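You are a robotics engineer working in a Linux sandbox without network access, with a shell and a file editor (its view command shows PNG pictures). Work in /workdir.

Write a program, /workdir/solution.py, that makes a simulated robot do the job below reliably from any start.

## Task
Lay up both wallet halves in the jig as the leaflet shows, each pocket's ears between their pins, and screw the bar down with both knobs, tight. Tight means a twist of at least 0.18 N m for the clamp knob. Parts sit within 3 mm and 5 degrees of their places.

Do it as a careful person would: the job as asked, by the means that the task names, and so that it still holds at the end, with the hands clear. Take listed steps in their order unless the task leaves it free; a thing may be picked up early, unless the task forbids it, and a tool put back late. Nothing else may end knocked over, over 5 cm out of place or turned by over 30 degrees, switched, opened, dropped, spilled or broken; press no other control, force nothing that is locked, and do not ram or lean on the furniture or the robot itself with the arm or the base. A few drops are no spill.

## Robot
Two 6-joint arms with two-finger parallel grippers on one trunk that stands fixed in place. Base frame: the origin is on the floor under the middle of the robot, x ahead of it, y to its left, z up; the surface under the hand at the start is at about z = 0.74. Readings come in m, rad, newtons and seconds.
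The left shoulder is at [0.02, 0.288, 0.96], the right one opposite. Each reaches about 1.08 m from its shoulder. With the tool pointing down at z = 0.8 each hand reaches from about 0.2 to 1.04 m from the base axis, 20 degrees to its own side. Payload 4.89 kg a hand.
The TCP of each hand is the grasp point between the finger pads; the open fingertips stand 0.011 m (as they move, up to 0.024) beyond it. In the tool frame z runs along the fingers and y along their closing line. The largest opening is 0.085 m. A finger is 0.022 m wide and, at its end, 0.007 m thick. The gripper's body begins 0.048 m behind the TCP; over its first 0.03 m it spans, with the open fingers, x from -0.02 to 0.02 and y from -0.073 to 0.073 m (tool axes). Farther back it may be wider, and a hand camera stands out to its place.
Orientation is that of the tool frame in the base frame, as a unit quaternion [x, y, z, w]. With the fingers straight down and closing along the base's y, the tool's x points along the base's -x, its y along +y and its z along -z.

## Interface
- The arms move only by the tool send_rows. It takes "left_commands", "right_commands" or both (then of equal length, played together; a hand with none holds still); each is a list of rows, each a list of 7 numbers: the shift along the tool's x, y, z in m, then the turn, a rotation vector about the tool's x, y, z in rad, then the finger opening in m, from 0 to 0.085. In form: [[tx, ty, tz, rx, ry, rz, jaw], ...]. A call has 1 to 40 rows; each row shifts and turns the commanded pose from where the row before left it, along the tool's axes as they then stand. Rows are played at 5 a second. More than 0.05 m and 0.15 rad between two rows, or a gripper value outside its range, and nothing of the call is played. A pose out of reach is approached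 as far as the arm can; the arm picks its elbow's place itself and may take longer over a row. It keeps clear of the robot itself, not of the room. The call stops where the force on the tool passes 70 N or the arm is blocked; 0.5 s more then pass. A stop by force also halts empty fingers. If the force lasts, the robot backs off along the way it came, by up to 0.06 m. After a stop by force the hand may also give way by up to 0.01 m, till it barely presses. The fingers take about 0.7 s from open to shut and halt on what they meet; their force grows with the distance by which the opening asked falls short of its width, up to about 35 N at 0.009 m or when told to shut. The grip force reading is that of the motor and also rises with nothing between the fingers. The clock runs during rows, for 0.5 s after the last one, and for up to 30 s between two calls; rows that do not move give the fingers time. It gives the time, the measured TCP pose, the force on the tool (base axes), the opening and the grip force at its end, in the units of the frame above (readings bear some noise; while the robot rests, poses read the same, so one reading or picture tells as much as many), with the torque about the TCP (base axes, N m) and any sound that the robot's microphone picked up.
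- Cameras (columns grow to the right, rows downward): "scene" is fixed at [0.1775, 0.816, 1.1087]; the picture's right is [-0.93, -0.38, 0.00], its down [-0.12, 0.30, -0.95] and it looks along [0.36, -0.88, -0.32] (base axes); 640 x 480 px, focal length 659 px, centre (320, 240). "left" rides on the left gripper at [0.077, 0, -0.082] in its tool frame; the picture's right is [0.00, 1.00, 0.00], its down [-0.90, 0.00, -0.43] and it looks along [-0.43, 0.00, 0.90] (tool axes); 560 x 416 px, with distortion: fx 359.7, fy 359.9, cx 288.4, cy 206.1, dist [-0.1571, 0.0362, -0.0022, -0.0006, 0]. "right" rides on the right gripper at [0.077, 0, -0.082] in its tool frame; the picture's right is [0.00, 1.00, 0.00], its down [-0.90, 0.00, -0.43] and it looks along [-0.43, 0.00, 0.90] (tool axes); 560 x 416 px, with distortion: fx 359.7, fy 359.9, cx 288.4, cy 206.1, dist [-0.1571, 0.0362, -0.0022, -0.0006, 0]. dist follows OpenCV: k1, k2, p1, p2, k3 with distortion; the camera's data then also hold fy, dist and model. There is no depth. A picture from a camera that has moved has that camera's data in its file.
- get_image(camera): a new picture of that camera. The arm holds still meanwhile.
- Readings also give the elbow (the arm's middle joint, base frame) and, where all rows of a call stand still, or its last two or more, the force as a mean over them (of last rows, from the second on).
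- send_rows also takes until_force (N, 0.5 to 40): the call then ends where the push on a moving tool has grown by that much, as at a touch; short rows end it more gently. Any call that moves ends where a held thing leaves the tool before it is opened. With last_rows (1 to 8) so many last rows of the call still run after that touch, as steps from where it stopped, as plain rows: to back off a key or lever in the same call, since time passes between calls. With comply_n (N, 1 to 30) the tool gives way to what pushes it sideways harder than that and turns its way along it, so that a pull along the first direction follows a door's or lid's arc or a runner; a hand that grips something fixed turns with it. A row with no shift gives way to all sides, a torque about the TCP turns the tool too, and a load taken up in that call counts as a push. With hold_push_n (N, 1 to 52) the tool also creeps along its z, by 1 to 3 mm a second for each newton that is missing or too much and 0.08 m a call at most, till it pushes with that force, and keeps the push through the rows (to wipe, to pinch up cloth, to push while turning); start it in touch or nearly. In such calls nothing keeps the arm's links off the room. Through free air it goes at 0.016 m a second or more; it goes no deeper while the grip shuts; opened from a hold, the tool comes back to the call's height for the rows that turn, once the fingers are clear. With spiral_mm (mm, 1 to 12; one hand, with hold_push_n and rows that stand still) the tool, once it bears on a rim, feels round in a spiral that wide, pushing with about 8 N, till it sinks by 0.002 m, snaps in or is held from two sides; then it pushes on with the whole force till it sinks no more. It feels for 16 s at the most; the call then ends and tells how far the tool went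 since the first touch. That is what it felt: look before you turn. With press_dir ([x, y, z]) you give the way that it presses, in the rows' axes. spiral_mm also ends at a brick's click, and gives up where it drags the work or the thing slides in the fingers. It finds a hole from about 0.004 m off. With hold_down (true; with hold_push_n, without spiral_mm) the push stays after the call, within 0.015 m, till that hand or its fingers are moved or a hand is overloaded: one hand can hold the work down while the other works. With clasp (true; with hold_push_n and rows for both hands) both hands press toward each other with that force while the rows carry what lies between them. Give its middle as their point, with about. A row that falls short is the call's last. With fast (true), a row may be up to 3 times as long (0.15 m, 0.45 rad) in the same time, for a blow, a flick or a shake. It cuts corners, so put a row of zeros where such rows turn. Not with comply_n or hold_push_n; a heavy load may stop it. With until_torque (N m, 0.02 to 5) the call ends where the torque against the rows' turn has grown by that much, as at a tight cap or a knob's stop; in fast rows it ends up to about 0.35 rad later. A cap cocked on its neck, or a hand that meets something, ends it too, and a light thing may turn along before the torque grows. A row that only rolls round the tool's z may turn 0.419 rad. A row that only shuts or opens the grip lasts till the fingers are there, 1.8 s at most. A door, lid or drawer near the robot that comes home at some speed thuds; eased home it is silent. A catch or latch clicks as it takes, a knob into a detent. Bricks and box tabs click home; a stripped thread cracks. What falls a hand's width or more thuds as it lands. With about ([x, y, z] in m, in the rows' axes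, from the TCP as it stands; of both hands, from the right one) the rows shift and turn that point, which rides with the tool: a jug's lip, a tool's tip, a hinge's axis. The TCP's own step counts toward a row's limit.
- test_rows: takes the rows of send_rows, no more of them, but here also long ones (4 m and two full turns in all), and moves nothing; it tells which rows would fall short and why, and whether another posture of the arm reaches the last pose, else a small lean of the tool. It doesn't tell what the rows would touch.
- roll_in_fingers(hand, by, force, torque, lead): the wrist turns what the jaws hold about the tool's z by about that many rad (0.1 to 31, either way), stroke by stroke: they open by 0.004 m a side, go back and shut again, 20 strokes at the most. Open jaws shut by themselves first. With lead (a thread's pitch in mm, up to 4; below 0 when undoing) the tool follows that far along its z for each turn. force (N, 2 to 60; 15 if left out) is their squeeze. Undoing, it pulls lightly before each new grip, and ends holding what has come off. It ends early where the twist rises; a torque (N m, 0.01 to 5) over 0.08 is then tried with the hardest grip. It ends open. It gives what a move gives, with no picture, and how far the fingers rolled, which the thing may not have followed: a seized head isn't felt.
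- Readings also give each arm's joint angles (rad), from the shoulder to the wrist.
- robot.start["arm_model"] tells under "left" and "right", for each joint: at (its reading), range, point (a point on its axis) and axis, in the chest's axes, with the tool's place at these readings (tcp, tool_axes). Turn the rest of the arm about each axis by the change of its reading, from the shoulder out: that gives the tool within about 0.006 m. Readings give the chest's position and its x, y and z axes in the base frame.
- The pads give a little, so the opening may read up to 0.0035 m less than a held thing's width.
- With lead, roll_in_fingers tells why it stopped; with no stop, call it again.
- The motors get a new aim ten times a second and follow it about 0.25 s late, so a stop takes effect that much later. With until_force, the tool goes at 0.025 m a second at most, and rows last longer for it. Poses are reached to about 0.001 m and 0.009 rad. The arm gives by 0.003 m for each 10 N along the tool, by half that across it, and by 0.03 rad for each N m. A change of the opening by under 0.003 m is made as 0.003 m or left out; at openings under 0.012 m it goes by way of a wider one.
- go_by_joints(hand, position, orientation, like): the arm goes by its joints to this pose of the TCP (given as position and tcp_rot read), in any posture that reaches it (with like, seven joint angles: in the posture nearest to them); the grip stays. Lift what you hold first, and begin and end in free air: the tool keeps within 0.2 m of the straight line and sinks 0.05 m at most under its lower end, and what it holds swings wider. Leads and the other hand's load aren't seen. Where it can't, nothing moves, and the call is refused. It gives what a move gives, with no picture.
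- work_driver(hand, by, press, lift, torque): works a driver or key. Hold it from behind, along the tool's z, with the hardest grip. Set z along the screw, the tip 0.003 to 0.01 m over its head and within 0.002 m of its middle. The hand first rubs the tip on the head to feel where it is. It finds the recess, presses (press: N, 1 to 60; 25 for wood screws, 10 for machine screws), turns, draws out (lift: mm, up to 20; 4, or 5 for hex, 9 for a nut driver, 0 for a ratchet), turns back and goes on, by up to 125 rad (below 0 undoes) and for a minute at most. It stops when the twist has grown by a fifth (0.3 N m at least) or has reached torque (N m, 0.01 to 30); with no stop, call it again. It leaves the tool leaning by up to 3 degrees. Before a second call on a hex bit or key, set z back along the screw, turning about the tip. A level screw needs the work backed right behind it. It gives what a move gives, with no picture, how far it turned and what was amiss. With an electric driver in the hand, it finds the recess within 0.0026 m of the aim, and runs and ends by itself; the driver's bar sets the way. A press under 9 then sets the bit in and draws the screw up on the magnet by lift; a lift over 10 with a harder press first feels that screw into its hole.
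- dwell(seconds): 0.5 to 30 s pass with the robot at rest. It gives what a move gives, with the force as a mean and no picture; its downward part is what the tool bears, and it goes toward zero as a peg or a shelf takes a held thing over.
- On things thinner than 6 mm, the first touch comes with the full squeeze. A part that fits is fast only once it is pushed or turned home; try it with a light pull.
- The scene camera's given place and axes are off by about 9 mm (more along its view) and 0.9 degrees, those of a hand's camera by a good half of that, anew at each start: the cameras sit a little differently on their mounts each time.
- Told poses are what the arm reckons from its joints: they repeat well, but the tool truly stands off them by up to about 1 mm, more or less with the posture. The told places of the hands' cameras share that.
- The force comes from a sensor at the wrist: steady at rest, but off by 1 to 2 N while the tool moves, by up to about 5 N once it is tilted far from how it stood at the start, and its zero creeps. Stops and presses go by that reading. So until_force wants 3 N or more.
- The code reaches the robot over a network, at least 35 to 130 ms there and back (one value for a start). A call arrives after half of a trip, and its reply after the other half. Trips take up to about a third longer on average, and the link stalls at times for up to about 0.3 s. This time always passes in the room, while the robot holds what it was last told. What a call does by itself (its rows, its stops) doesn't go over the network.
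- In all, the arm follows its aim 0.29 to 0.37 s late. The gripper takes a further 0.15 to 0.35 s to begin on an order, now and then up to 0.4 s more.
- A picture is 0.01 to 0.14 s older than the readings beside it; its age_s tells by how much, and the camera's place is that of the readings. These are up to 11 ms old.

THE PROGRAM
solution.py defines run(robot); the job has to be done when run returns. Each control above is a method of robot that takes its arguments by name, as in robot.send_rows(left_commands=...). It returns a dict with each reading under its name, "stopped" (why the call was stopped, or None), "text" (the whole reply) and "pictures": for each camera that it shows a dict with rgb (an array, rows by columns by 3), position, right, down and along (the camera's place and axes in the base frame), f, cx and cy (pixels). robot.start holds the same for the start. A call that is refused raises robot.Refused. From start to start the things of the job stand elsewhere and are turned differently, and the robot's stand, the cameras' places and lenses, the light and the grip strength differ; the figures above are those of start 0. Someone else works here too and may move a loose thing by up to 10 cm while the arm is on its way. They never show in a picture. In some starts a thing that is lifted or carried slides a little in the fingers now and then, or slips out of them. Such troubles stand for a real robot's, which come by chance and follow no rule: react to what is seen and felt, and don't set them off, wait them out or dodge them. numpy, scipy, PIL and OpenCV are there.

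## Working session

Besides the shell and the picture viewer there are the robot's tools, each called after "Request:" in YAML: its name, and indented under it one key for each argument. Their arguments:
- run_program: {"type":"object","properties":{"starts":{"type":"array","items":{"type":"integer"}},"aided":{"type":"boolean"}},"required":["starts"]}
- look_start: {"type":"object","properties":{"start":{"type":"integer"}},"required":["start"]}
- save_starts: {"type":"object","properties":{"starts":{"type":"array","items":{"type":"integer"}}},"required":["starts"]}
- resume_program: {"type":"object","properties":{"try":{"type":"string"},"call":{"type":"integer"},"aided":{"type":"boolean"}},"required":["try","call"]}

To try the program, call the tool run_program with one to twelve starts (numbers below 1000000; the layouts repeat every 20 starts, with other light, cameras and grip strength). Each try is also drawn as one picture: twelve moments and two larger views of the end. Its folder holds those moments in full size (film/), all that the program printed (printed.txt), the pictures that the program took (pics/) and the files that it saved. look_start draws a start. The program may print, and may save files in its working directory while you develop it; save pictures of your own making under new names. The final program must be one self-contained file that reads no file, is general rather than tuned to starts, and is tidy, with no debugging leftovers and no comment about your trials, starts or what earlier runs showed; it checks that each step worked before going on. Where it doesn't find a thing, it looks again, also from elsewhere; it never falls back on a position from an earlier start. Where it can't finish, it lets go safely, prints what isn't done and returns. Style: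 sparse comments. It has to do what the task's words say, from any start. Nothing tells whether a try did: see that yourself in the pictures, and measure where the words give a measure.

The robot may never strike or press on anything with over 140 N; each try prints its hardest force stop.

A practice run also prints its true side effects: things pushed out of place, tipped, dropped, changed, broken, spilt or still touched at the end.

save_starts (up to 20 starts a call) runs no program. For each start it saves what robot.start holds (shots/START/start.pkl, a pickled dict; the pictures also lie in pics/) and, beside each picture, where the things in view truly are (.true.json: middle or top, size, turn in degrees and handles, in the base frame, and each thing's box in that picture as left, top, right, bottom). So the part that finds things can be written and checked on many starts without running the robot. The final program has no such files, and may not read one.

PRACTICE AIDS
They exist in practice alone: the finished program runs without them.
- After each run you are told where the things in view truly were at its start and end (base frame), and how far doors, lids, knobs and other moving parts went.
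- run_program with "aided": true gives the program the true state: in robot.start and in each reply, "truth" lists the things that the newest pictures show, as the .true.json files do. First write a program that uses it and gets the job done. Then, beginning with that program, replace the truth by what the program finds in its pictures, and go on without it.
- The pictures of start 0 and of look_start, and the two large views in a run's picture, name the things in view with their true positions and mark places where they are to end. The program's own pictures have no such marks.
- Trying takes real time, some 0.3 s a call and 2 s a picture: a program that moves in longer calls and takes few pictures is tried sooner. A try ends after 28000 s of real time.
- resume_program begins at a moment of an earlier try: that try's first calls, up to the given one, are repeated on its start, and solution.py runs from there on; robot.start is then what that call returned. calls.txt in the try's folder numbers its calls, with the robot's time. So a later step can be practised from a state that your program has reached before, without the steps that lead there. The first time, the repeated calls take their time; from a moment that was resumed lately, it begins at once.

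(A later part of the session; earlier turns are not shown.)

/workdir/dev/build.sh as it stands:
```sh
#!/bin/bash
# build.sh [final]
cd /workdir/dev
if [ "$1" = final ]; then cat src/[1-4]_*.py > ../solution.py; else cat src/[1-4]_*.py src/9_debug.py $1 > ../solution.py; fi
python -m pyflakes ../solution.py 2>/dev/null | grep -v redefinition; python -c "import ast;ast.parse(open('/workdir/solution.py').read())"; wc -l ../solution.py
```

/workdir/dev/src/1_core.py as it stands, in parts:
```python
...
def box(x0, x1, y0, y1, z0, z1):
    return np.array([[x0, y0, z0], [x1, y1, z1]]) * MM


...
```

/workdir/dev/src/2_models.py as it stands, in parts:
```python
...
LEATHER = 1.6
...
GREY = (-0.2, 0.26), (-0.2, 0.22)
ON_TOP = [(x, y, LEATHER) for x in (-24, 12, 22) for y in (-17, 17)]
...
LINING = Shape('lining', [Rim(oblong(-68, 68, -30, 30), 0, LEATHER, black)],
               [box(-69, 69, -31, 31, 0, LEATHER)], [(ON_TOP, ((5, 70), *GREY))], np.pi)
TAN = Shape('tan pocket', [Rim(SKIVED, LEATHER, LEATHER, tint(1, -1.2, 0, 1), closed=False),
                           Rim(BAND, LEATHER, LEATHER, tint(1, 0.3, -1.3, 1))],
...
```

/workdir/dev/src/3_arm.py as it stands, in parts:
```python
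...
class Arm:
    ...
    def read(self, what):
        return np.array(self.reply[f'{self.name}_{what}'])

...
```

```bash
cd /workdir; cat dev/src/9_debug.py; cat dev/lib.py; cat dev/t5.py; ls dev runs
```

```text
# ---- development logging (not part of the final program) ----
import time as _time, sys as _sys
_L = {'truth': None, 'pic': 0, 'calls': 0, 't': 0}
def _show(T): return 'None' if T is None else f'({T[0,3]*1e3:.1f} {T[1,3]*1e3:.1f} {T[2,3]*1e3:.1f}|y{np.degrees(heading(T)):.2f} p{np.degrees(-np.arcsin(T[2,0])):.2f} r{np.degrees(np.arcsin(T[2,1])):.2f})'
def _log(*a): print(f'[{_L["calls"]} {_L["t"]:.0f}s]', *a, flush=True)
_NAMES = {'jig': 'wallet jig', 'lining': 'black lining', 'tan pocket': 'tan skived pocket', 'natural pocket': 'natural skived pocket', 'red pocket': 'red tooled pocket', 'clamp bar': 'clamp bar', 'knob': 'clamp knob'}
def _true(shape, pose):
    if not _L['truth'] or pose is None: return ''
    mid = placed(pose, np.array([0, 0, {'jig': 30, 'clamp bar': 8, 'knob': 8}.get(shape.name, .8) * MM]))
    c = [t for t in _L['truth'] if t['name'] == _NAMES[shape.name]]
    if not c: return ''
    t = min(c, key=lambda t: norm(t['centre'] - mid))
    return f'  TRUE err {((mid - t["centre"]) * 1e3).round(1)} yaw {t["yaw"]} tilt {t["tilt"]}'
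class _Robot:
    def __init__(s, r): s.r = r; s.start = r.start; s.Refused = r.Refused
    def __getattr__(s, n):
        def call(**k):
            o = getattr(s.r, n)(**k); _L['calls'] += 1; _L['truth'] = o.get('truth', _L['truth']); _L['t'] = o.get('t', _L['t'])
            ex = [l for l in o['text'].split('\n') if not l.startswith(('t:', 'left', 'right', 'chest'))]
            if n != 'get_image' and (o['stopped'] or ex):
                h = k.get('hand', 'left' if 'left_commands' in k else 'right'); _log('  ROBOT', n, ex, o[h + '_position'], o[h + '_force'], o[h + '_finger_gap'])
            return o
        return call
_tinit = Trouble.__init__
def _trouble(self, *a): _log('TROUBLE', *a); _tinit(self, *a)
Trouble.__init__ = _trouble
_fit = fit
def fit(*a, **k):
    f = _fit(*a, **k); _L.setdefault('fits', []).append(f); _L['fits'] = _L['fits'][-40:]; return f
def _q(pose):
    m = [f for f in _L['fits'] if f.pose is pose]
    return f'q{m[-1].quality:.2f}/{m[-1].matched}' if m else 'best q%.2f' % max(f.quality for f in _L['fits'][-12:])
_best = best_fit
def best_fit(views, part, guess, *a, **k):
    p = _best(views, part, guess, *a, **k)
    f = _sys._getframe(1); n = f.f_code.co_name
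    if n == 'see_hold': n = f.f_back.f_code.co_name
    _log('  fit', n, _show(p), _q(p), 'inhand', _show(None if p is None else inv(views[-1].hand) @ p), _true(part.shape, p)); return p
def _wrap(name, after):
    old = getattr(Job, name)
    def new(self, *a, **k):
        r = old(self, *a, **k); after(self, r, *a); return r
    setattr(Job, name, new)
_wrap('calibrate', lambda s, r, arm: _log('calibrated', r, arm.name, (difference(np.eye(4), arm.fix) * 1e3).round(1), _show(s.jig), f'q{_L["fits"][-1].quality:.2f}', np.round(arm.balance, 2), _true(JIG, s.jig)))
_wrap('find_jig', lambda s, r, arm: _log('JIG', r, _show(s.jig), _q(None), _true(JIG, s.jig)))
_wrap('find', lambda s, r, arm, part, *a: _log('FIND', arm.name, part.shape.name, _show(r), _q(r), _true(part.shape, r)))
_wrap('track_jig', lambda s, r, *a: _log('  jig', _show(r), f'q{_L["fits"][-1].quality:.2f}/{_L["fits"][-1].matched}'))
_wrap('insert', lambda s, r, arm, *a: _log('  inserted', arm.read('position'), arm.read('force'), arm.read('finger_gap')))
_wrap('inspect', lambda s, r, arm, part, place: _log('INSPECT', arm.name, part.shape.name, None if r is None else ((difference(place, r) * 1e3).round(1), lies_at(part, r, place))))
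_run = run
def run(robot):
    np.set_printoptions(suppress=True, linewidth=200)
    _run(_Robot(robot))
    _log('END')
import glob,json,pickle,os,sys
_D=os.path.dirname(os.path.abspath(__file__))
for _f in sorted(glob.glob(_D+'/src/[0-8]_*.py')): exec(compile(open(_f).read(),_f,'exec'))
def loadpic(run,name):
    d=json.load(open(f'{_D}/../{run}/pics/{name}.json')); d['rgb']=cv2.imread(f'{_D}/../{run}/pics/{name}.png')[:,:,::-1].copy(); return d
def show(T): return f'({T[0,3]*1e3:.1f} {T[1,3]*1e3:.1f} {T[2,3]*1e3:.1f} | yaw {np.degrees(heading(T)):.2f} pitch {np.degrees(-np.arcsin(T[2,0])):.2f} roll {np.degrees(np.arcsin(T[2,1])):.2f})'
def overlay(view,items,scale=2,blocks=(),gain=1.3,mask=True):
    im=cv2.resize(np.clip(view.image*gain,0,255).astype(np.uint8),None,fx=scale,fy=scale,interpolation=cv2.INTER_CUBIC)
    for it in items:
        shape,pose=it[:2]; bl=it[2] if len(it)>2 else blocks
        pts,_,found,across,st=view.trace(shape,pose,bl,3)
        if not len(pts): continue
        px=view.project(placed(pose,pts)); miss=((px-found)*across).sum(1)
        for p,m,s in zip(px,miss,st):
            c=(0,255,0) if abs(m)<1.2 and s>1 else (255,0,255) if s>1 else (0,128,255)
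            cv2.circle(im,tuple((((p+.5)*scale-.5)*16).astype(int)),20,c,-1,cv2.LINE_AA,4)
    return im[::-1,::-1]
def ortho(view,pose,z,hu,hv,res,gain=1.3):
    U,V=np.meshgrid(np.arange(hu,-hu,-res),np.arange(hv,-hv,-res),indexing='ij')
    px=view.project(placed(pose,np.stack([U,V,np.full_like(U,z)],-1)*MM)).astype(np.float32)
    return np.clip(cv2.remap(view.image,px,None,cv2.INTER_CUBIC)*gain,0,255).astype(np.uint8)
def draw(im,pts,hu,hv,res,c=(0,255,255)):
    p=np.array(pts,float); q=np.c_[(hv-p[:,1])/res,(hu-p[:,0])/res]
    ov=im.copy(); cv2.polylines(ov,[(q*16).astype(np.int32)],True,c,1,cv2.LINE_AA,4); return cv2.addWeighted(im,.4,ov,.6,0)
def save(f,ims,cols=None):
    if isinstance(ims,list):
        cols=cols or len(ims); H=max(i.shape[0] for i in ims);W=max(i.shape[1] for i in ims)
        ims=[cv2.copyMakeBorder(np.ascontiguousarray(i),0,H-i.shape[0],0,W-i.shape[1],0) for i in ims]
        while len(ims)%cols: ims.append(np.zeros_like(ims[0]))
        ims=np.vstack([np.hstack(ims[i:i+cols]) for i in range(0,len(ims),cols)])
    cv2.imwrite(f,np.ascontiguousarray(ims[:,:,::-1]))
SHAPES={s.name:s for s in (LINING,TAN,NATURAL,RED,BAR,KNOB)}
PARTS={p.shape.name:p for p in (LINING_PART,TAN_PART,NATURAL_PART,RED_PART,BAR_PART,KNOB_PART)}
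def recview(r): return View(r['picture'],r['fix'],r['gap'],r['balance'])
def plain(v,scale=2,gain=1.3): return cv2.resize(np.clip(v.image*gain,0,255).astype(np.uint8),None,fx=scale,fy=scale,interpolation=cv2.INTER_CUBIC)[::-1,::-1]
import re
def calib(run,arm):
    l=[x for x in open(f'{_D}/../{run}/printed.txt') if 'calibrated True '+arm in x][-1]
    g=re.findall(r'\[([-\d\. e]+)\]',l); return twist(np.array(g[0].split(),float)*MM),np.array(g[1].split(),float)
def picof(run,call):
    """picture name taken by the given call number"""
    calls=[l.split() for l in open(f'{_D}/../{run}/calls.txt')]; k=[int(c[0]) for c in calls if c[-1]=='get_image'].index(call)
    fs=sorted((os.path.basename(f)[:-4] for f in glob.glob(f'{_D}/../{run}/pics/*.png') if not os.path.basename(f).startswith('000')),key=lambda n:int(n.split('_')[0]))
    return fs[k]
def viewof(run,call,gap):
    run='runs/'+run; n=picof(run,call); f,b=calib(run,n.split('_')[1]); return View(loadpic(run,n),f,gap,b)
def P(x,y,z,yaw=0,p=0,r=0): return frame(x*MM,y*MM,z*MM,np.radians(yaw),np.radians(p))@twist(np.r_[0,0,0,np.radians(r),0,0])
def crop(v,im,pose,S,h=300):
    c=v.project(pose[:3,3]); cx,cy=int((559-c[0])*S),int((415-c[1])*S); return im[max(0,cy-h):cy+h,max(0,cx-h):cx+h]
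from lib import *
import time
names={'wallet jig':(JIG,TABLE,90),'black lining':(LINING,RISER,90),'tan skived pocket':(TAN,RISER,90),'natural skived pocket':(NATURAL,RISER,90),'red tooled pocket':(RED,RISER,90),'clamp bar':(BAR,BOARD,0),'clamp knob':(KNOB,BOARD,90)}
sp=np.array([30,30,8,20,20,500])*MM
for s in map(int,sys.argv[1:]):
  st=pickle.load(open(f'../shots/{s}/start.pkl','rb'))
  for c in ('right','left'):
    v=View(st['pictures'][c],np.eye(4),.085); T=json.load(open(f'../shots/{s}/pics/000_{c}.true.json'))['things']; line=[]
    for n,(sh,z,dy) in names.items():
        t0=time.time(); F=search(v,sh,z,.6 if sh is JIG else .78); dt=time.time()-t0
        tr=[t for t in T if t['name']==n]; got=set()
        for f in F:
            d=[(norm(f.pose[:2,3]-t['centre'][:2]),i) for i,t in enumerate(tr)]; e,i=min(d) if d else (9,0)
            ok=e<.018 and abs(wrap(heading(f.pose)-np.radians(tr[i]['yaw']+dy),sh.period))<.1
            if ok and i not in got: line.append(f'{sh.name[:3]} {f.quality:.2f}')
            if ok: got.add(i)
            else: line.append(f'FALSE-{sh.name[:3]} {f.quality:.2f} e{e*1e3:.0f}')
        for i,t in enumerate(tr):
            g=frame(*t['centre'][:2],z,np.radians(t['yaw']+dy)); vis=v.sees(placed(g,sh.edges(np.array([0,0,1.]))[0])).mean()
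            if i not in got and vis>.6: line.append(f'MISS-{sh.name[:3]} vis{vis:.2f}')
    print(s,c,', '.join(line),flush=True)
dev:
all_left.png
all_right.png
all_scene.png
ba.py
bot.txt
build.sh
chk.py
col.py
fix12.npy
fix12.pkl
geo.py
lay.py
lib.py
m.png
m2.png
mont.py
o1.py
o2.py
src
src_v1
t1.py
t2.py
t3.py
t4.py
t5.py
t6.py
t7.py
x1.py
x2.py
x3.py

runs:
002_start1
003_start1
004_start12
005_start12
006_start12
007_start12
008_start12
009_start12
010_start12
011_start20
011_start21
011_start22
011_start23
011_start24
011_start25
011_start26
011_start27
011_start28
011_start29
011_start30
011_start31
012_start32
013_start32
014_start32
015_start32
016_start32
016_start47
017_start32
```

```bash
cd /workdir && python - <<'E'
import re
p='dev/src/2_models.py'; s=open(p).read()
s=s.replace("""               [box(-69, 69, -31, 31, 0, LEATHER)], [(ON_TOP, ((5, 70), *GREY))], np.pi)""",
"""               [box(-69, 69, -31, 31, 0, LEATHER)],
               [([(x, y, LEATHER) for y in (-20, -10, 0, 10, 20)], ((5, 70), *GREY)) for x in (-62, 0, 62)], np.pi)""")
open(p,'w').write(s)
E
dev/build.sh
```

```text
936 ../solution.py
```

Request:
run_program:
  starts: [47,49,42,43]
  aided: true

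```text
start 47: the program ran to its end; ended at 1062 s after 359 calls; force stops 0; side effects: none; picture: runs/018_start47/film.png
truly, at the start (base frame, m): wallet jig middle [0.71, -0.084, 0.77], turned 1.0 degrees; black lining middle [0.711, 0.393, 0.759], turned -91.0 degrees; tan skived pocket middle [0.576, 0.293, 0.759], turned -91.0 degrees; natural skived pocket middle [0.575, 0.191, 0.759], turned -91.0 degrees; tan skived pocket middle [0.577, 0.395, 0.759], turned -91.0 degrees; red tooled pocket middle [0.69, 0.291, 0.759], turned -91.0 degrees; black lining middle [0.732, -0.437, 0.759], turned -90.0 degrees; tan skived pocket middle [0.598, -0.437, 0.759], turned -90.0 degrees; natural skived pocket middle [0.598, -0.233, 0.759], turned -90.0 degrees; tan skived pocket middle [0.598, -0.335, 0.759], turned -90.0 degrees; red tooled pocket middle [0.712, -0.335, 0.759], turned -90.0 degrees; clamp bar middle [0.838, -0.335, 0.757], turned -90.0 degrees; clamp knob middle [0.689, 0.189, 0.757], turned -91.0 degrees; clamp knob middle [0.712, -0.233, 0.757], turned -90.0 degrees; parts board middle [0.7, -0.335, 0.749], turned -90.0 degrees; parts board middle [0.678, 0.291, 0.749], turned -91.0 degrees
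truly, at the end (base frame, m): wallet jig middle [0.709, -0.084, 0.77], turned 0.0 degrees; black lining middle [0.653, -0.083, 0.768], turned 0.0 degrees; tan skived pocket middle [0.654, -0.074, 0.769], turned 0.0 degrees; natural skived pocket middle [0.654, -0.088, 0.771], turned 1.0 degrees; tan skived pocket middle [0.655, -0.102, 0.773], turned 1.0 degrees; red tooled pocket middle [0.654, -0.112, 0.774], turned 1.0 degrees; black lining middle [0.765, -0.082, 0.768], turned 0.0 degrees; tan skived pocket middle [0.765, -0.072, 0.769], turned 0.0 degrees; natural skived pocket middle [0.765, -0.086, 0.771], turned 0.0 degrees; tan skived pocket middle [0.765, -0.1, 0.773], turned 0.0 degrees; red tooled pocket middle [0.765, -0.111, 0.774], turned 1.0 degrees; clamp bar middle [0.709, -0.106, 0.783], turned -180.0 degrees; clamp knob middle [0.6, -0.107, 0.799], turned -24.0 degrees; clamp knob middle [0.82, -0.106, 0.799], turned -31.0 degrees; parts board middle [0.678, 0.291, 0.749], turned -91.0 degrees; parts board middle [0.7, -0.335, 0.749], turned -90.0 degrees
.1 -86.1 740.2|y90.44 p-0.01 r0.01) q0.74/136
[334 793s] INSPECT right knob (array([ 0.5, -0.1,  3.3, -3. , -1.7, -5.2]), np.True_)
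[337 853s]   ROBOT roll_in_fingers ['fingers rolled: 14.992', 'strokes: 6'] [0.8197, -0.1053, 0.8219] [-0.2, -1.2, -0.1] 0.0441
[338 918s]   ROBOT roll_in_fingers ['fingers rolled: 14.992', 'strokes: 7'] [0.8201, -0.1053, 0.8209] [0.2, -0.7, 0.3] 0.0441
[339 958s]   ROBOT roll_in_fingers ['fingers rolled: 7.575', 'strokes: 5', 'stopped: the twist at the wrist rose to the torque asked for'] [0.8199, -0.1052, 0.8202] [0.3, -0.5, 1.1] 0.0433
[340 971s]   ROBOT roll_in_fingers ['fingers rolled: 0.0', 'strokes: 2', 'stopped: the twist at the wrist rose to the torque asked for'] [0.8199, -0.1049, 0.8205] [0.5, 0.0, 0.7] 0.0426
[341 984s]   ROBOT roll_in_fingers ['fingers rolled: 0.0', 'strokes: 2', 'stopped: the twist at the wrist rose to the torque asked for'] [0.8197, -0.1047, 0.8206] [1.0, -0.3, 0.4] 0.0426
[345 997s]   fit inspect (820.2 -107.1 791.4|y104.57 p-0.14 r-0.09) q0.80/51 inhand (-1.5 -0.7 -84.2|y14.20 p0.01 r-0.00)   TRUE err [ 0.2 -2.1  0.4] yaw -31.0 tilt 0
[345 997s]   jig (710.0 -86.3 740.0|y90.43 p-0.01 r0.01) q0.73/129
[345 997s] INSPECT right knob (array([  0.5,  -0. ,  -2.6,  -1.6,  -2.5, 246.7]), np.True_)
[349 1009s]   fit inspect (600.5 -106.4 791.4|y113.93 p0.61 r-0.38) q0.78/51 inhand (2.8 -0.2 -84.6|y23.59 p0.29 r-0.62)   TRUE err [0.5 0.6 0.4] yaw -21.0 tilt 0
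[349 1009s]   jig (709.9 -83.9 739.7|y90.30 p0.04 r-0.03) q0.74/163
[349 1009s] INSPECT left knob (array([  0.1,  -0.5,  -2.2,  -8.3,   8.4, 412.5]), np.True_)
[352 1026s]   ROBOT roll_in_fingers ['fingers rolled: 0.0', 'strokes: 2', 'stopped: the twist at the wrist rose to the torque asked for'] [0.599, -0.1073, 0.8193] [0.0, -0.5, -0.8] 0.0433
[353 1039s]   ROBOT roll_in_fingers ['fingers rolled: 0.0', 'strokes: 2', 'stopped: the twist at the wrist rose to the torque asked for'] [0.599, -0.1073, 0.8194] [0.5, -0.2, -1.4] 0.0426
[354 1052s]   ROBOT roll_in_fingers ['fingers rolled: 0.0', 'strokes: 2', 'stopped: the twist at the wrist rose to the torque asked for'] [0.5989, -0.1075, 0.8195] [0.4, -0.7, -1.5] 0.0426
[357 1055s]   fit inspect (600.4 -105.9 791.2|y110.07 p0.49 r-0.71) q0.78/51 inhand (0.2 0.2 -85.4|y19.79 p0.36 r-0.80)   TRUE err [0.3 1.1 0.2] yaw -24.0 tilt 0
[357 1055s]   jig (709.8 -83.8 739.8|y90.19 p0.04 r-0.01) q0.82/155
[357 1055s] INSPECT left knob (array([  0.2,  -0.5,  -2.6, -13.8,   5.6, 347. ]), np.True_)
[359 1062s] END

start 49: the program ran to its end; ended at 249 s after 111 calls; force stops 0; side effects: none; picture: runs/018_start49/film.png
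truly, at the start (base frame, m): wallet jig middle [0.556, -0.114, 0.77], turned 6.0 degrees; black lining middle [0.579, 0.342, 0.759], turned -93.0 degrees; tan skived pocket middle [0.439, 0.248, 0.759], turned -93.0 degrees; natural skived pocket middle [0.433, 0.146, 0.759], turned -93.0 degrees; tan skived pocket middle [0.445, 0.35, 0.759], turned -93.0 degrees; red tooled pocket middle [0.553, 0.241, 0.759], turned -93.0 degrees; black lining middle [0.554, -0.509, 0.759], turned -93.0 degrees; tan skived pocket middle [0.421, -0.501, 0.759], turned -93.0 degrees; natural skived pocket middle [0.433, -0.297, 0.759], turned -93.0 degrees; tan skived pocket middle [0.427, -0.399, 0.759], turned -93.0 degrees; red tooled pocket middle [0.54, -0.406, 0.759], turned -93.0 degrees; clamp bar middle [0.666, -0.413, 0.757], turned -93.0 degrees; clamp knob middle [0.547, 0.139, 0.757], turned -93.0 degrees; clamp knob middle [0.552, -0.289, 0.757], turned -27.0 degrees; parts board middle [0.528, -0.405, 0.749], turned -93.0 degrees; parts board middle [0.541, 0.242, 0.749], turned -93.0 degrees
truly, at the end (base frame, m): wallet jig middle [0.556, -0.114, 0.77], turned 6.0 degrees; black lining middle [0.5, -0.118, 0.768], turned 6.0 degrees; tan skived pocket middle [0.439, 0.248, 0.759], turned -93.0 degrees; natural skived pocket middle [0.433, 0.146, 0.759], turned -93.0 degrees; tan skived pocket middle [0.445, 0.35, 0.759], turned -93.0 degrees; red tooled pocket middle [0.553, 0.241, 0.759], turned -93.0 degrees; black lining middle [0.554, -0.509, 0.759], turned -93.0 degrees; tan skived pocket middle [0.421, -0.501, 0.759], turned -93.0 degrees; natural skived pocket middle [0.433, -0.297, 0.759], turned -93.0 degrees; tan skived pocket middle [0.427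, -0.399, 0.759], turned -93.0 degrees; red tooled pocket middle [0.54, -0.406, 0.759], turned -93.0 degrees; clamp bar middle [0.666, -0.413, 0.757], turned -93.0 degrees; clamp knob middle [0.547, 0.139, 0.757], turned -93.0 degrees; clamp knob middle [0.552, -0.289, 0.757], turned -27.0 degrees; parts board middle [0.528, -0.405, 0.749], turned -93.0 degrees; parts board middle [0.541, 0.242, 0.749], turned -93.0 degrees
6.0 tilt 0
[71 162s]   fit look_closely (499.6 -118.2 767.2|y-83.65 p-0.00 r-0.40) q0.82/67 inhand (22.1 0.6 -16.0|y-0.29 p-0.19 r0.26)   TRUE err [-0.3 -0.2  0. ] yaw 6.0 tilt 0
[72 163s] TROUBLE the lining is not in the fingers
[76 172s] JIG True (554.6 -114.7 740.0|y96.17 p-0.00 r0.00) best q0.78   TRUE err [-1.4 -0.7  0. ] yaw 6.0 tilt 0
[78 177s] FIND left lining (499.2 -118.3 767.5|y96.21 p0.68 r2.42) q0.87/112   TRUE err [-0.8 -0.3  0.3] yaw 6.0 tilt 0
[80 183s]   fit look_closely (499.6 -117.9 767.2|y-83.67 p0.27 r-0.13) q0.86/110 inhand (21.1 2.5 -60.4|y0.21 p1.17 r2.23)   TRUE err [-0.4  0.1 -0. ] yaw 6.0 tilt 0
[83 188s]   fit look_closely (499.6 -118.2 767.0|y-83.66 p0.05 r-0.30) q0.85/70 inhand (22.1 0.3 -15.6|y-0.30 p-0.27 r-0.09)   TRUE err [-0.4 -0.2 -0.2] yaw 6.0 tilt 0
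[84 189s] TROUBLE the lining is not in the fingers
[88 198s] JIG True (554.5 -114.6 740.0|y96.21 p-0.00 r0.00) best q0.77   TRUE err [-1.5 -0.6  0. ] yaw 6.0 tilt 0
[90 203s] FIND left lining (499.2 -118.5 767.6|y96.33 p0.16 r1.99) q0.96/125   TRUE err [-0.7 -0.5  0.4] yaw 6.0 tilt 0
[92 209s]   fit look_closely (499.6 -118.1 767.1|y-83.64 p0.22 r-0.40) q0.86/111 inhand (22.2 2.4 -60.5|y-0.04 p0.12 r1.60)   TRUE err [-0.4 -0.1 -0.1] yaw 6.0 tilt 0
[95 213s]   fit look_closely (499.7 -118.3 767.4|y-83.63 p-0.01 r-0.10) q0.79/65 inhand (22.2 0.4 -15.2|y-0.04 p-0.48 r0.34)   TRUE err [-0.3 -0.3  0.2] yaw 6.0 tilt 0
[96 215s] TROUBLE the lining is not in the fingers
[100 224s] JIG True (554.5 -114.4 740.0|y96.13 p-0.00 r0.00) best q0.78   TRUE err [-1.5 -0.4  0. ] yaw 6.0 tilt 0
[102 229s] FIND left lining (499.3 -118.3 767.3|y96.35 p0.06 r2.22) q0.93/120   TRUE err [-0.7 -0.3  0.1] yaw 6.0 tilt 0
[104 235s]   fit look_closely (499.6 -118.2 767.1|y-83.61 p0.26 r-0.40) q0.85/109 inhand (22.1 2.2 -60.3|y-0.17 p0.20 r2.08)   TRUE err [-0.4 -0.2 -0.1] yaw 6.0 tilt 0
[107 239s]   fit look_closely (499.4 -118.3 767.4|y-83.67 p-0.03 r-0.22) q0.77/63 inhand (22.4 0.2 -15.5|y-0.19 p-0.25 r0.28)   TRUE err [-0.6 -0.3  0.2] yaw 6.0 tilt 0
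[108 241s] TROUBLE the lining is not in the fingers
Stopped: the lining is not in the fingers. Not done: left layer 1 (lining), right layer 1 (lining), left layer 2 (tan pocket), right layer 2 (tan pocket), left layer 3 (natural pocket), right layer 3 (natural pocket), left layer 4 (tan pocket), right layer 4 (tan pocket), left layer 5 (red pocket), right layer 5 (red pocket), clamp bar, left knob, right knob, last check of the left knob.
[111 249s] END

start 42: the program ran to its end; ended at 1018 s after 352 calls; force stops 0; side effects: none; picture: runs/018_start42/film.png
truly, at the start (base frame, m): wallet jig middle [0.725, 0.02, 0.77], turned -90.0 degrees; black lining middle [0.726, 0.421, 0.759], turned -91.0 degrees; tan skived pocket middle [0.591, 0.321, 0.759], turned -91.0 degrees; natural skived pocket middle [0.589, 0.219, 0.759], turned -91.0 degrees; tan skived pocket middle [0.592, 0.423, 0.759], turned -91.0 degrees; red tooled pocket middle [0.704, 0.319, 0.759], turned -91.0 degrees; black lining middle [0.719, -0.408, 0.759], turned -89.0 degrees; tan skived pocket middle [0.585, -0.412, 0.759], turned -89.0 degrees; natural skived pocket middle [0.58, -0.208, 0.759], turned -89.0 degrees; tan skived pocket middle [0.583, -0.31, 0.759], turned -89.0 degrees; red tooled pocket middle [0.697, -0.307, 0.759], turned -89.0 degrees; clamp bar middle [0.823, -0.304, 0.757], turned -89.0 degrees; clamp knob middle [0.703, 0.217, 0.757], turned -91.0 degrees; clamp knob middle [0.694, -0.205, 0.757], turned -89.0 degrees; parts board middle [0.692, 0.319, 0.749], turned -91.0 degrees; parts board middle [0.685, -0.307, 0.749], turned -89.0 degrees
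truly, at the end (base frame, m): wallet jig middle [0.724, 0.021, 0.77], turned -90.0 degrees; black lining middle [0.726, 0.077, 0.768], turned -90.0 degrees; tan skived pocket middle [0.708, 0.077, 0.773], turned -90.0 degrees; natural skived pocket middle [0.722, 0.077, 0.771], turned -90.0 degrees; tan skived pocket middle [0.736, 0.077, 0.769], turned -90.0 degrees; red tooled pocket middle [0.698, 0.077, 0.774], turned -90.0 degrees; black lining middle [0.726, -0.035, 0.768], turned -90.0 degrees; tan skived pocket middle [0.735, -0.036, 0.769], turned -90.0 degrees; natural skived pocket middle [0.721, -0.036, 0.771], turned -90.0 degrees; tan skived pocket middle [0.707, -0.036, 0.772], turned -89.0 degrees; red tooled pocket middle [0.697, -0.035, 0.774], turned -90.0 degrees; clamp bar middle [0.702, 0.02, 0.783], turned -90.0 degrees; clamp knob middle [0.702, 0.131, 0.799], turned -122.0 degrees; clamp knob middle [0.702, -0.089, 0.799], turned -119.0 degrees; parts board middle [0.685, -0.307, 0.749], turned -89.0 degrees; parts board middle [0.692, 0.319, 0.749], turned -91.0 degrees
s]   jig (722.4 20.6 739.9|y0.02 p-0.01 r0.02) q0.81/162
[328 755s] INSPECT right knob (array([ 0.5,  0. ,  2.9, -1.2,  4.9,  0.3]), np.True_)
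[331 823s]   ROBOT roll_in_fingers ['fingers rolled: 14.992', 'strokes: 7'] [0.7017, -0.09, 0.8206] [-0.8, 0.3, -0.8] 0.0437
[332 880s]   ROBOT roll_in_fingers ['fingers rolled: 14.992', 'strokes: 6'] [0.7011, -0.0899, 0.8184] [-0.6, 0.0, -0.6] 0.0428
[333 927s]   ROBOT roll_in_fingers ['fingers rolled: 7.802', 'strokes: 5', 'stopped: the twist at the wrist rose to the torque asked for'] [0.7014, -0.0891, 0.818] [-0.6, 0.0, -0.6] 0.0437
[334 941s]   ROBOT roll_in_fingers ['fingers rolled: 0.087', 'strokes: 2', 'stopped: the twist at the wrist rose to the torque asked for'] [0.7015, -0.0891, 0.818] [-0.6, 0.0, -0.4] 0.0433
[335 953s]   ROBOT roll_in_fingers ['fingers rolled: 0.0', 'strokes: 2', 'stopped: the twist at the wrist rose to the torque asked for'] [0.7015, -0.0891, 0.8179] [-0.9, -0.5, -0.7] 0.042
[338 957s]   fit inspect (700.2 -89.6 791.3|y15.79 p1.07 r0.23) q0.93/60 inhand (-0.9 -0.5 -85.0|y15.79 p1.25 r0.22)   TRUE err [-1.7 -0.6  0.3] yaw -119.0 tilt 0
[338 957s]   jig (722.4 20.4 739.9|y-0.12 p-0.01 r-0.05) q0.80/180
[338 957s] INSPECT right knob (array([  0. ,  -0.1,  -2.6,   2.3,  19.1, 277.5]), np.True_)
[342 966s]   fit inspect (703.5 129.1 791.0|y15.16 p0.07 r1.21) q0.78/51 inhand (3.0 -1.1 -84.6|y15.42 p0.19 r1.34)   TRUE err [ 1.5 -2.1  0. ] yaw -120.0 tilt 0
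[342 966s]   jig (725.2 18.6 740.0|y-0.04 p-0.03 r-0.03) q0.81/176
[342 966s] INSPECT left knob (array([  0.2,   0.4,  -2.9,  21.6,   4.5, 265.2]), np.True_)
[345 983s]   ROBOT roll_in_fingers ['fingers rolled: 0.0', 'strokes: 2', 'stopped: the twist at the wrist rose to the torque asked for'] [0.7018, 0.1301, 0.818] [1.2, -1.0, -0.3] 0.0433
[346 996s]   ROBOT roll_in_fingers ['fingers rolled: 0.0', 'strokes: 2', 'stopped: the twist at the wrist rose to the torque asked for'] [0.7018, 0.1301, 0.818] [1.2, -0.7, 0.0] 0.0433
[347 1009s]   ROBOT roll_in_fingers ['fingers rolled: 0.0', 'strokes: 2', 'stopped: the twist at the wrist rose to the torque asked for'] [0.7018, 0.1301, 0.818] [0.1, -0.7, 0.0] 0.042
[350 1013s]   fit inspect (703.6 128.7 791.0|y13.53 p-0.00 r-0.90) q0.83/54 inhand (0.3 0.4 -84.6|y13.38 p0.21 r-0.88)   TRUE err [ 1.5 -2.2 -0. ] yaw -122.0 tilt 0
[350 1013s]   jig (725.1 18.7 739.9|y-0.03 p-0.04 r-0.03) q0.82/174
[350 1013s] INSPECT left knob (array([  0.5,  -0. ,  -2.9, -15.1,  -1.2, 236.6]), np.True_)
[352 1018s] END

start 43: the program ran to its end; ended at 1041 s after 356 calls; force stops 0; side effects: none; picture: runs/018_start43/film.png
truly, at the start (base frame, m): wallet jig middle [0.725, 0.02, 0.77], turned -90.0 degrees; black lining middle [0.715, 0.447, 0.759], turned -88.0 degrees; tan skived pocket middle [0.584, 0.341, 0.759], turned -88.0 degrees; natural skived pocket middle [0.587, 0.239, 0.759], turned -88.0 degrees; tan skived pocket middle [0.581, 0.443, 0.759], turned -88.0 degrees; red tooled pocket middle [0.698, 0.344, 0.759], turned -88.0 degrees; black lining middle [0.704, -0.405, 0.759], turned -93.0 degrees; tan skived pocket middle [0.571, -0.399, 0.759], turned -93.0 degrees; natural skived pocket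 middle [0.58, -0.195, 0.759], turned -93.0 degrees; tan skived pocket middle [0.575, -0.297, 0.759], turned -93.0 degrees; red tooled pocket middle [0.689, -0.302, 0.759], turned -93.0 degrees; clamp bar middle [0.815, -0.308, 0.757], turned -93.0 degrees; clamp knob middle [0.701, 0.243, 0.757], turned -88.0 degrees; clamp knob middle [0.694, -0.2, 0.757], turned -93.0 degrees; parts board middle [0.686, 0.344, 0.749], turned -88.0 degrees; parts board middle [0.677, -0.302, 0.749], turned -93.0 degrees
truly, at the end (base frame, m): wallet jig middle [0.724, 0.02, 0.77], turned -90.0 degrees; black lining middle [0.726, 0.076, 0.768], turned -90.0 degrees; tan skived pocket middle [0.735, 0.075, 0.769], turned -90.0 degrees; natural skived pocket middle [0.721, 0.075, 0.771], turned -90.0 degrees; tan skived pocket middle [0.707, 0.074, 0.773], turned -89.0 degrees; red tooled pocket middle [0.697, 0.075, 0.774], turned -90.0 degrees; black lining middle [0.726, -0.036, 0.768], turned -90.0 degrees; tan skived pocket middle [0.706, -0.037, 0.772], turned -90.0 degrees; natural skived pocket middle [0.72, -0.038, 0.771], turned -90.0 degrees; tan skived pocket middle [0.734, -0.037, 0.77], turned -90.0 degrees; red tooled pocket middle [0.697, -0.037, 0.774], turned -90.0 degrees; clamp bar middle [0.702, 0.019, 0.783], turned -90.0 degrees; clamp knob middle [0.702, 0.13, 0.799], turned -138.0 degrees; clamp knob middle [0.702, -0.09, 0.799], turned -118.0 degrees; parts board middle [0.677, -0.302, 0.749], turned -93.0 degrees; parts board middle [0.686, 0.344, 0.749], turned -88.0 degrees
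ig (723.5 18.9 740.1|y-0.11 p0.01 r0.05) q0.75/145
[332 776s] INSPECT right knob (array([  0.9,  -0.1,   2.4,  -2.8, -14.3,   5.1]), np.True_)
[335 845s]   ROBOT roll_in_fingers ['fingers rolled: 14.992', 'strokes: 7'] [0.7028, -0.0899, 0.8197] [0.1, -0.4, -0.2] 0.0437
[336 901s]   ROBOT roll_in_fingers ['fingers rolled: 14.992', 'strokes: 6'] [0.7027, -0.0902, 0.8162] [0.1, -0.1, 0.0] 0.0425
[337 951s]   ROBOT roll_in_fingers ['fingers rolled: 7.802', 'strokes: 5', 'stopped: the twist at the wrist rose to the torque asked for'] [0.7024, -0.0902, 0.8151] [-0.1, 0.0, 0.2] 0.0425
[338 964s]   ROBOT roll_in_fingers ['fingers rolled: 0.0', 'strokes: 2', 'stopped: the twist at the wrist rose to the torque asked for'] [0.7024, -0.0902, 0.8151] [0.3, -0.7, -0.7] 0.0428
[339 977s]   ROBOT roll_in_fingers ['fingers rolled: 0.0', 'strokes: 2', 'stopped: the twist at the wrist rose to the torque asked for'] [0.7022, -0.0901, 0.8151] [0.0, -0.4, -0.1] 0.0415
[342 981s]   fit inspect (701.1 -91.3 791.3|y16.84 p0.85 r-0.10) q0.87/56 inhand (-0.6 -0.5 -84.7|y16.77 p1.00 r-0.08)   TRUE err [-0.8 -1.3  0.3] yaw -118.0 tilt 0
[342 981s]   jig (723.3 18.8 740.4|y-0.25 p-0.01 r0.02) q0.74/153
[342 981s] INSPECT right knob (array([  0.3,  -0.2,  -3.1,  -4.4,  14.8, 298.2]), np.True_)
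[346 990s]   fit inspect (702.8 129.2 791.8|y9.44 p0.06 r-1.07) q0.73/48 inhand (1.2 0.6 -84.0|y9.79 p-0.26 r-1.16)   TRUE err [ 0.8 -0.6  0.7] yaw -125.0 tilt 0
[346 990s]   jig (724.4 19.4 740.5|y-0.02 p0.08 r-0.05) q0.83/175
[346 990s] INSPECT left knob (array([  0.3,  -0.2,  -2.7, -17.9,  -2. , 165.1]), np.True_)
[349 1007s]   ROBOT roll_in_fingers ['fingers rolled: 0.0', 'strokes: 2', 'stopped: the twist at the wrist rose to the torque asked for'] [0.7013, 0.1294, 0.8184] [0.8, 0.5, 0.4] 0.0431
[350 1020s]   ROBOT roll_in_fingers ['fingers rolled: 0.0', 'strokes: 2', 'stopped: the twist at the wrist rose to the torque asked for'] [0.7013, 0.1294, 0.8183] [0.6, 0.3, 0.1] 0.0418
[351 1033s]   ROBOT roll_in_fingers ['fingers rolled: 0.0', 'strokes: 2', 'stopped: the twist at the wrist rose to the torque asked for'] [0.7014, 0.1293, 0.8182] [0.7, 0.6, 0.2] 0.0418
[354 1036s]   fit inspect (703.0 129.7 791.7|y-2.93 p0.02 r-0.09) q0.78/51 inhand (0.9 0.1 -84.3|y-2.92 p-0.25 r-0.07)   TRUE err [ 1.  -0.2  0.7] yaw -138.0 tilt 0
[354 1036s]   jig (724.7 19.6 740.4|y0.02 p0.08 r-0.08) q0.85/179
[354 1036s] INSPECT left knob (array([  0.3,   0.1,  -2.6,  -0.2,  -1. , -51.5]), np.True_)
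[356 1041s] END
```

```bash
cd /workdir; head -60 runs/018_start49/printed.txt | cut -c1-220; grep -c TROUBLE runs/018_*/printed.txt; grep TROUBLE runs/018_start4[237]/printed.txt
```

```text
[3 4s] JIG True (551.0 -112.9 740.0|y96.85 p-0.00 r0.00) best q0.33   TRUE err [-5.   1.1  0. ] yaw 6.0 tilt 0
[13 32s] calibrated True left [ -0.5  -1.7   0.9 -15.1  -5.2   7.5] (554.9 -114.4 740.0|y96.23 p0.00 r0.00) q0.97 [0.91 0.99 1.11]   TRUE err [-1.1 -0.4 -0. ] yaw 6.0 tilt 0
[17 40s] JIG True (554.2 -113.5 740.0|y95.84 p-0.00 r0.00) best q0.92   TRUE err [-1.8  0.5  0. ] yaw 6.0 tilt 0
[27 67s] calibrated True right [-1.5  1.9 -2.2 -3.4  6.  -7. ] (555.9 -112.5 740.0|y96.38 p0.00 r0.00) q0.96 [0.9  0.99 1.13]   TRUE err [-0.1  1.5  0. ] yaw 6.0 tilt 0
[31 74s] FIND left lining (577.8 340.7 758.0|y176.49 p-0.00 r-0.00) q0.99/128   TRUE err [-1.2 -1.3 -0.2] yaw -93.0 tilt 0
[33 79s]   fit look_closely (577.9 340.8 758.2|y-3.48 p0.18 r-0.12) q0.99/129 inhand (21.6 -0.1 -60.0|y-0.13 p0.19 r-0.37)   TRUE err [-1.1 -1.2 -0. ] yaw -93.0 tilt 0
[36 83s]   fit look_closely (577.8 340.8 758.3|y-3.47 p0.06 r0.44) q0.91/75 inhand (21.2 0.2 -15.0|y-0.12 p0.08 r0.19)   TRUE err [-1.2 -1.2  0.1] yaw -93.0 tilt 0
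[41 97s]   fit align (499.1 -116.8 840.7|y96.37 p0.17 r0.16) q0.85/54 inhand (21.3 0.7 -15.1|y0.19 p0.17 r-0.01)   TRUE err [-1.9 -0.8  0.5] yaw 6.0 tilt 1
[41 97s]   jig (555.0 -114.9 740.4|y96.25 p-0.07 r0.00) q0.89/243
[42 99s]   ROBOT send_rows ['stopped in row 5 (left hand): the held thing left the tool; the commanded pose is now the measured one'] [0.5025, -0.1389, 0.8001] [0.3, 0.2, -0.5] 0.0487
[42 99s] TROUBLE the left hand did not get there (stopped in row 5 (left hand): the held thing left the tool; the commanded pose is now the measured one)
[46 107s] JIG True (554.5 -114.8 740.0|y96.23 p-0.00 r0.00) best q0.79   TRUE err [-1.5 -0.8  0. ] yaw 6.0 tilt 0
[54 126s] FIND left lining (500.2 -119.9 763.5|y96.21 p0.75 r-0.26) q0.82/108   TRUE err [ 0.2 -1.9 -3.7] yaw 6.0 tilt 0
[56 131s]   fit look_closely (499.6 -118.3 767.1|y-83.64 p0.21 r-0.24) q0.90/117 inhand (19.3 -0.6 -57.0|y0.02 p0.93 r-0.09)   TRUE err [-0.4 -0.3 -0.1] yaw 6.0 tilt 0
[59 135s]   fit look_closely (499.4 -118.5 767.3|y-83.68 p-0.03 r-0.33) q0.81/67 inhand (21.7 -0.2 -15.9|y-0.05 p0.05 r0.07)   TRUE err [-0.6 -0.5  0.1] yaw 6.0 tilt 0
[60 137s] TROUBLE the lining is not in the fingers
[64 146s] JIG True (554.4 -114.5 740.0|y96.18 p-0.00 r0.00) best q0.79   TRUE err [-1.6 -0.5  0. ] yaw 6.0 tilt 0
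[66 151s] FIND left lining (499.2 -118.4 767.7|y96.41 p-0.51 r2.36) q0.93/119   TRUE err [-0.7 -0.4  0.5] yaw 6.0 tilt 0
[68 157s]   fit look_closely (499.5 -118.1 767.3|y-83.68 p0.33 r-0.31) q0.89/115 inhand (22.1 2.5 -60.2|y-0.32 p-0.28 r2.01)   TRUE err [-0.5 -0.1  0.1] yaw 6.0 tilt 0
[71 162s]   fit look_closely (499.6 -118.2 767.2|y-83.65 p-0.00 r-0.40) q0.82/67 inhand (22.1 0.6 -16.0|y-0.29 p-0.19 r0.26)   TRUE err [-0.3 -0.2  0. ] yaw 6.0 tilt 0
[72 163s] TROUBLE the lining is not in the fingers
[76 172s] JIG True (554.6 -114.7 740.0|y96.17 p-0.00 r0.00) best q0.78   TRUE err [-1.4 -0.7  0. ] yaw 6.0 tilt 0
[78 177s] FIND left lining (499.2 -118.3 767.5|y96.21 p0.68 r2.42) q0.87/112   TRUE err [-0.8 -0.3  0.3] yaw 6.0 tilt 0
[80 183s]   fit look_closely (499.6 -117.9 767.2|y-83.67 p0.27 r-0.13) q0.86/110 inhand (21.1 2.5 -60.4|y0.21 p1.17 r2.23)   TRUE err [-0.4  0.1 -0. ] yaw 6.0 tilt 0
[83 188s]   fit look_closely (499.6 -118.2 767.0|y-83.66 p0.05 r-0.30) q0.85/70 inhand (22.1 0.3 -15.6|y-0.30 p-0.27 r-0.09)   TRUE err [-0.4 -0.2 -0.2] yaw 6.0 tilt 0
[84 189s] TROUBLE the lining is not in the fingers
[88 198s] JIG True (554.5 -114.6 740.0|y96.21 p-0.00 r0.00) best q0.77   TRUE err [-1.5 -0.6  0. ] yaw 6.0 tilt 0
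[90 203s] FIND left lining (499.2 -118.5 767.6|y96.33 p0.16 r1.99) q0.96/125   TRUE err [-0.7 -0.5  0.4] yaw 6.0 tilt 0
[92 209s]   fit look_closely (499.6 -118.1 767.1|y-83.64 p0.22 r-0.40) q0.86/111 inhand (22.2 2.4 -60.5|y-0.04 p0.12 r1.60)   TRUE err [-0.4 -0.1 -0.1] yaw 6.0 tilt 0
[95 213s]   fit look_closely (499.7 -118.3 767.4|y-83.63 p-0.01 r-0.10) q0.79/65 inhand (22.2 0.4 -15.2|y-0.04 p-0.48 r0.34)   TRUE err [-0.3 -0.3  0.2] yaw 6.0 tilt 0
[96 215s] TROUBLE the lining is not in the fingers
[100 224s] JIG True (554.5 -114.4 740.0|y96.13 p-0.00 r0.00) best q0.78   TRUE err [-1.5 -0.4  0. ] yaw 6.0 tilt 0
[102 229s] FIND left lining (499.3 -118.3 767.3|y96.35 p0.06 r2.22) q0.93/120   TRUE err [-0.7 -0.3  0.1] yaw 6.0 tilt 0
[104 235s]   fit look_closely (499.6 -118.2 767.1|y-83.61 p0.26 r-0.40) q0.85/109 inhand (22.1 2.2 -60.3|y-0.17 p0.20 r2.08)   TRUE err [-0.4 -0.2 -0.1] yaw 6.0 tilt 0
[107 239s]   fit look_closely (499.4 -118.3 767.4|y-83.67 p-0.03 r-0.22) q0.77/63 inhand (22.4 0.2 -15.5|y-0.19 p-0.25 r0.28)   TRUE err [-0.6 -0.3  0.2] yaw 6.0 tilt 0
[108 241s] TROUBLE the lining is not in the fingers
Stopped: the lining is not in the fingers. Not done: left layer 1 (lining), right layer 1 (lining), left layer 2 (tan pocket), right layer 2 (tan pocket), left layer 3 (natural pocket), right layer 3 (natural pocket), le
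[111 249s] END
runs/018_start42/printed.txt:0
runs/018_start43/printed.txt:0
runs/018_start47/printed.txt:0
runs/018_start49/printed.txt:6
```

View /workdir/runs/018_start47/film.png

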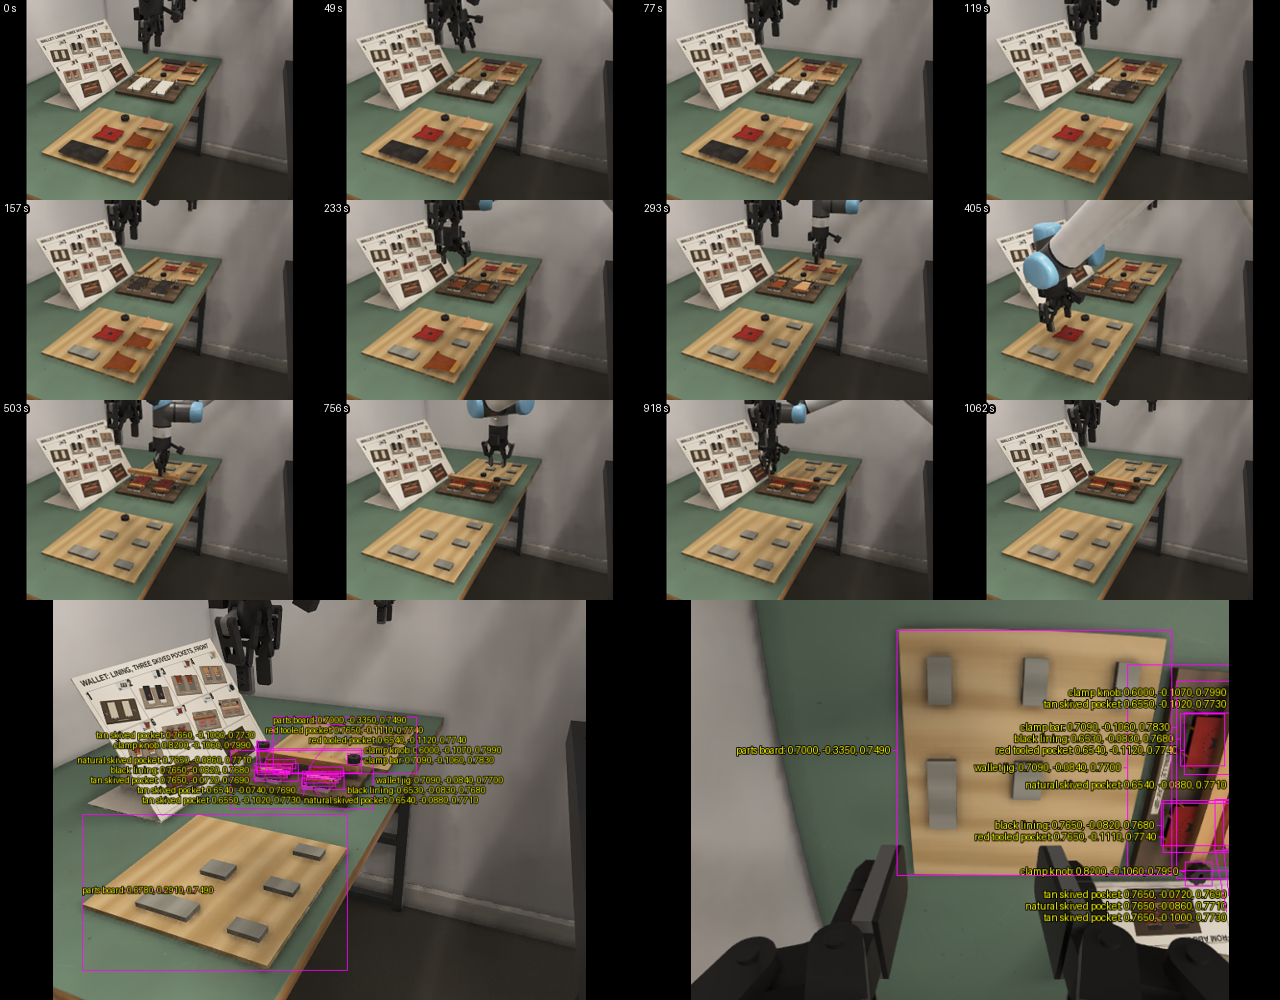

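```bash
cd /workdir; cat dev/x3.py | head -40; ls runs/018_start49 runs/018_start49/film; sed -n 36,48p runs/018_start49/calls.txt; ls runs/018_start49/pics | head -60
```

```text
def run(robot):
    np.set_printoptions(suppress=True, linewidth=200, precision=3)
    robot = _Robot(robot)
    arm = Arm(robot, 'left'); arm.jaw = 0.044
    def state(tag):
        r = robot.get_image(camera='left')
        k = [t for t in r['truth'] if t['name'] == 'clamp knob']; k = min(k, key=lambda t: abs(t['centre'][1] - .13)); j = [t for t in r['truth'] if t['name'] == 'wallet jig']
        print(tag, 'knob', k['centre'], k['yaw'], 'jig', j and (j[0]['centre'], j[0]['yaw']), 'hand', np.degrees(heading(arm.measured())).round(1), arm.read('ft_torque'), flush=True)
    state('start')
    for torque, force in [(0.2, 15), (0.25, 15), (0.3, 15), (0.3, 60), (0.35, 60), (0.4, 60), (0.4, 60), (0.5, 60), (0.6, 60), (0.8, 60)]:
        arm.reply = robot.roll_in_fingers(hand='left', by=1.0, force=force, torque=torque, lead=1.0)
        state(f'{torque} {force}')
runs/018_start49:
calls.txt
film
film.png
pics
printed.txt
solution.py

runs/018_start49/film:
00_0s.png
01_27s.png
02_40s.png
03_62s.png
04_81s.png
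05_97s.png
06_119s.png
07_133s.png
08_162s.png
09_193s.png
10_224s.png
11_249s.png
36 83.2 s get_image
37 85.3 s send_rows
38 88.0 s send_rows
39 89.7 s send_rows
40 96.8 s send_rows
41 96.8 s get_image
42 98.8 s send_rows
43 99.9 s send_rows
44 102.1 s send_rows
45 107.2 s send_rows
46 107.3 s get_image
47 112.7 s send_rows
48 112.8 s get_image
000_left.json
000_left.png
000_right.json
000_right.png
000_scene.json
000_scene.png
003_left.json
003_left.png
006_left.json
006_left.png
008_left.json
008_left.png
011_left.json
011_left.png
014_left.json
014_left.png
016_left.json
016_left.png
022_right.json
022_right.png
025_right.json
025_right.png
027_right.json
027_right.png
030_right.json
030_right.png
033_right.json
033_right.png
035_right.json
035_right.png
041_left.json
041_left.png
043_left.json
043_left.png
047_left.json
047_left.png
054_left.json
054_left.png
060_left.json
060_left.png
063_left.json
063_left.png
066_left.json
066_left.png
068_left.json
068_left.png
071_left.json
071_left.png
073_left.json
073_left.png
077_left.json
077_left.png
083_left.json
083_left.png
086_left.json
086_left.png
088_left.json
088_left.png
092_left.json
092_left.png
```

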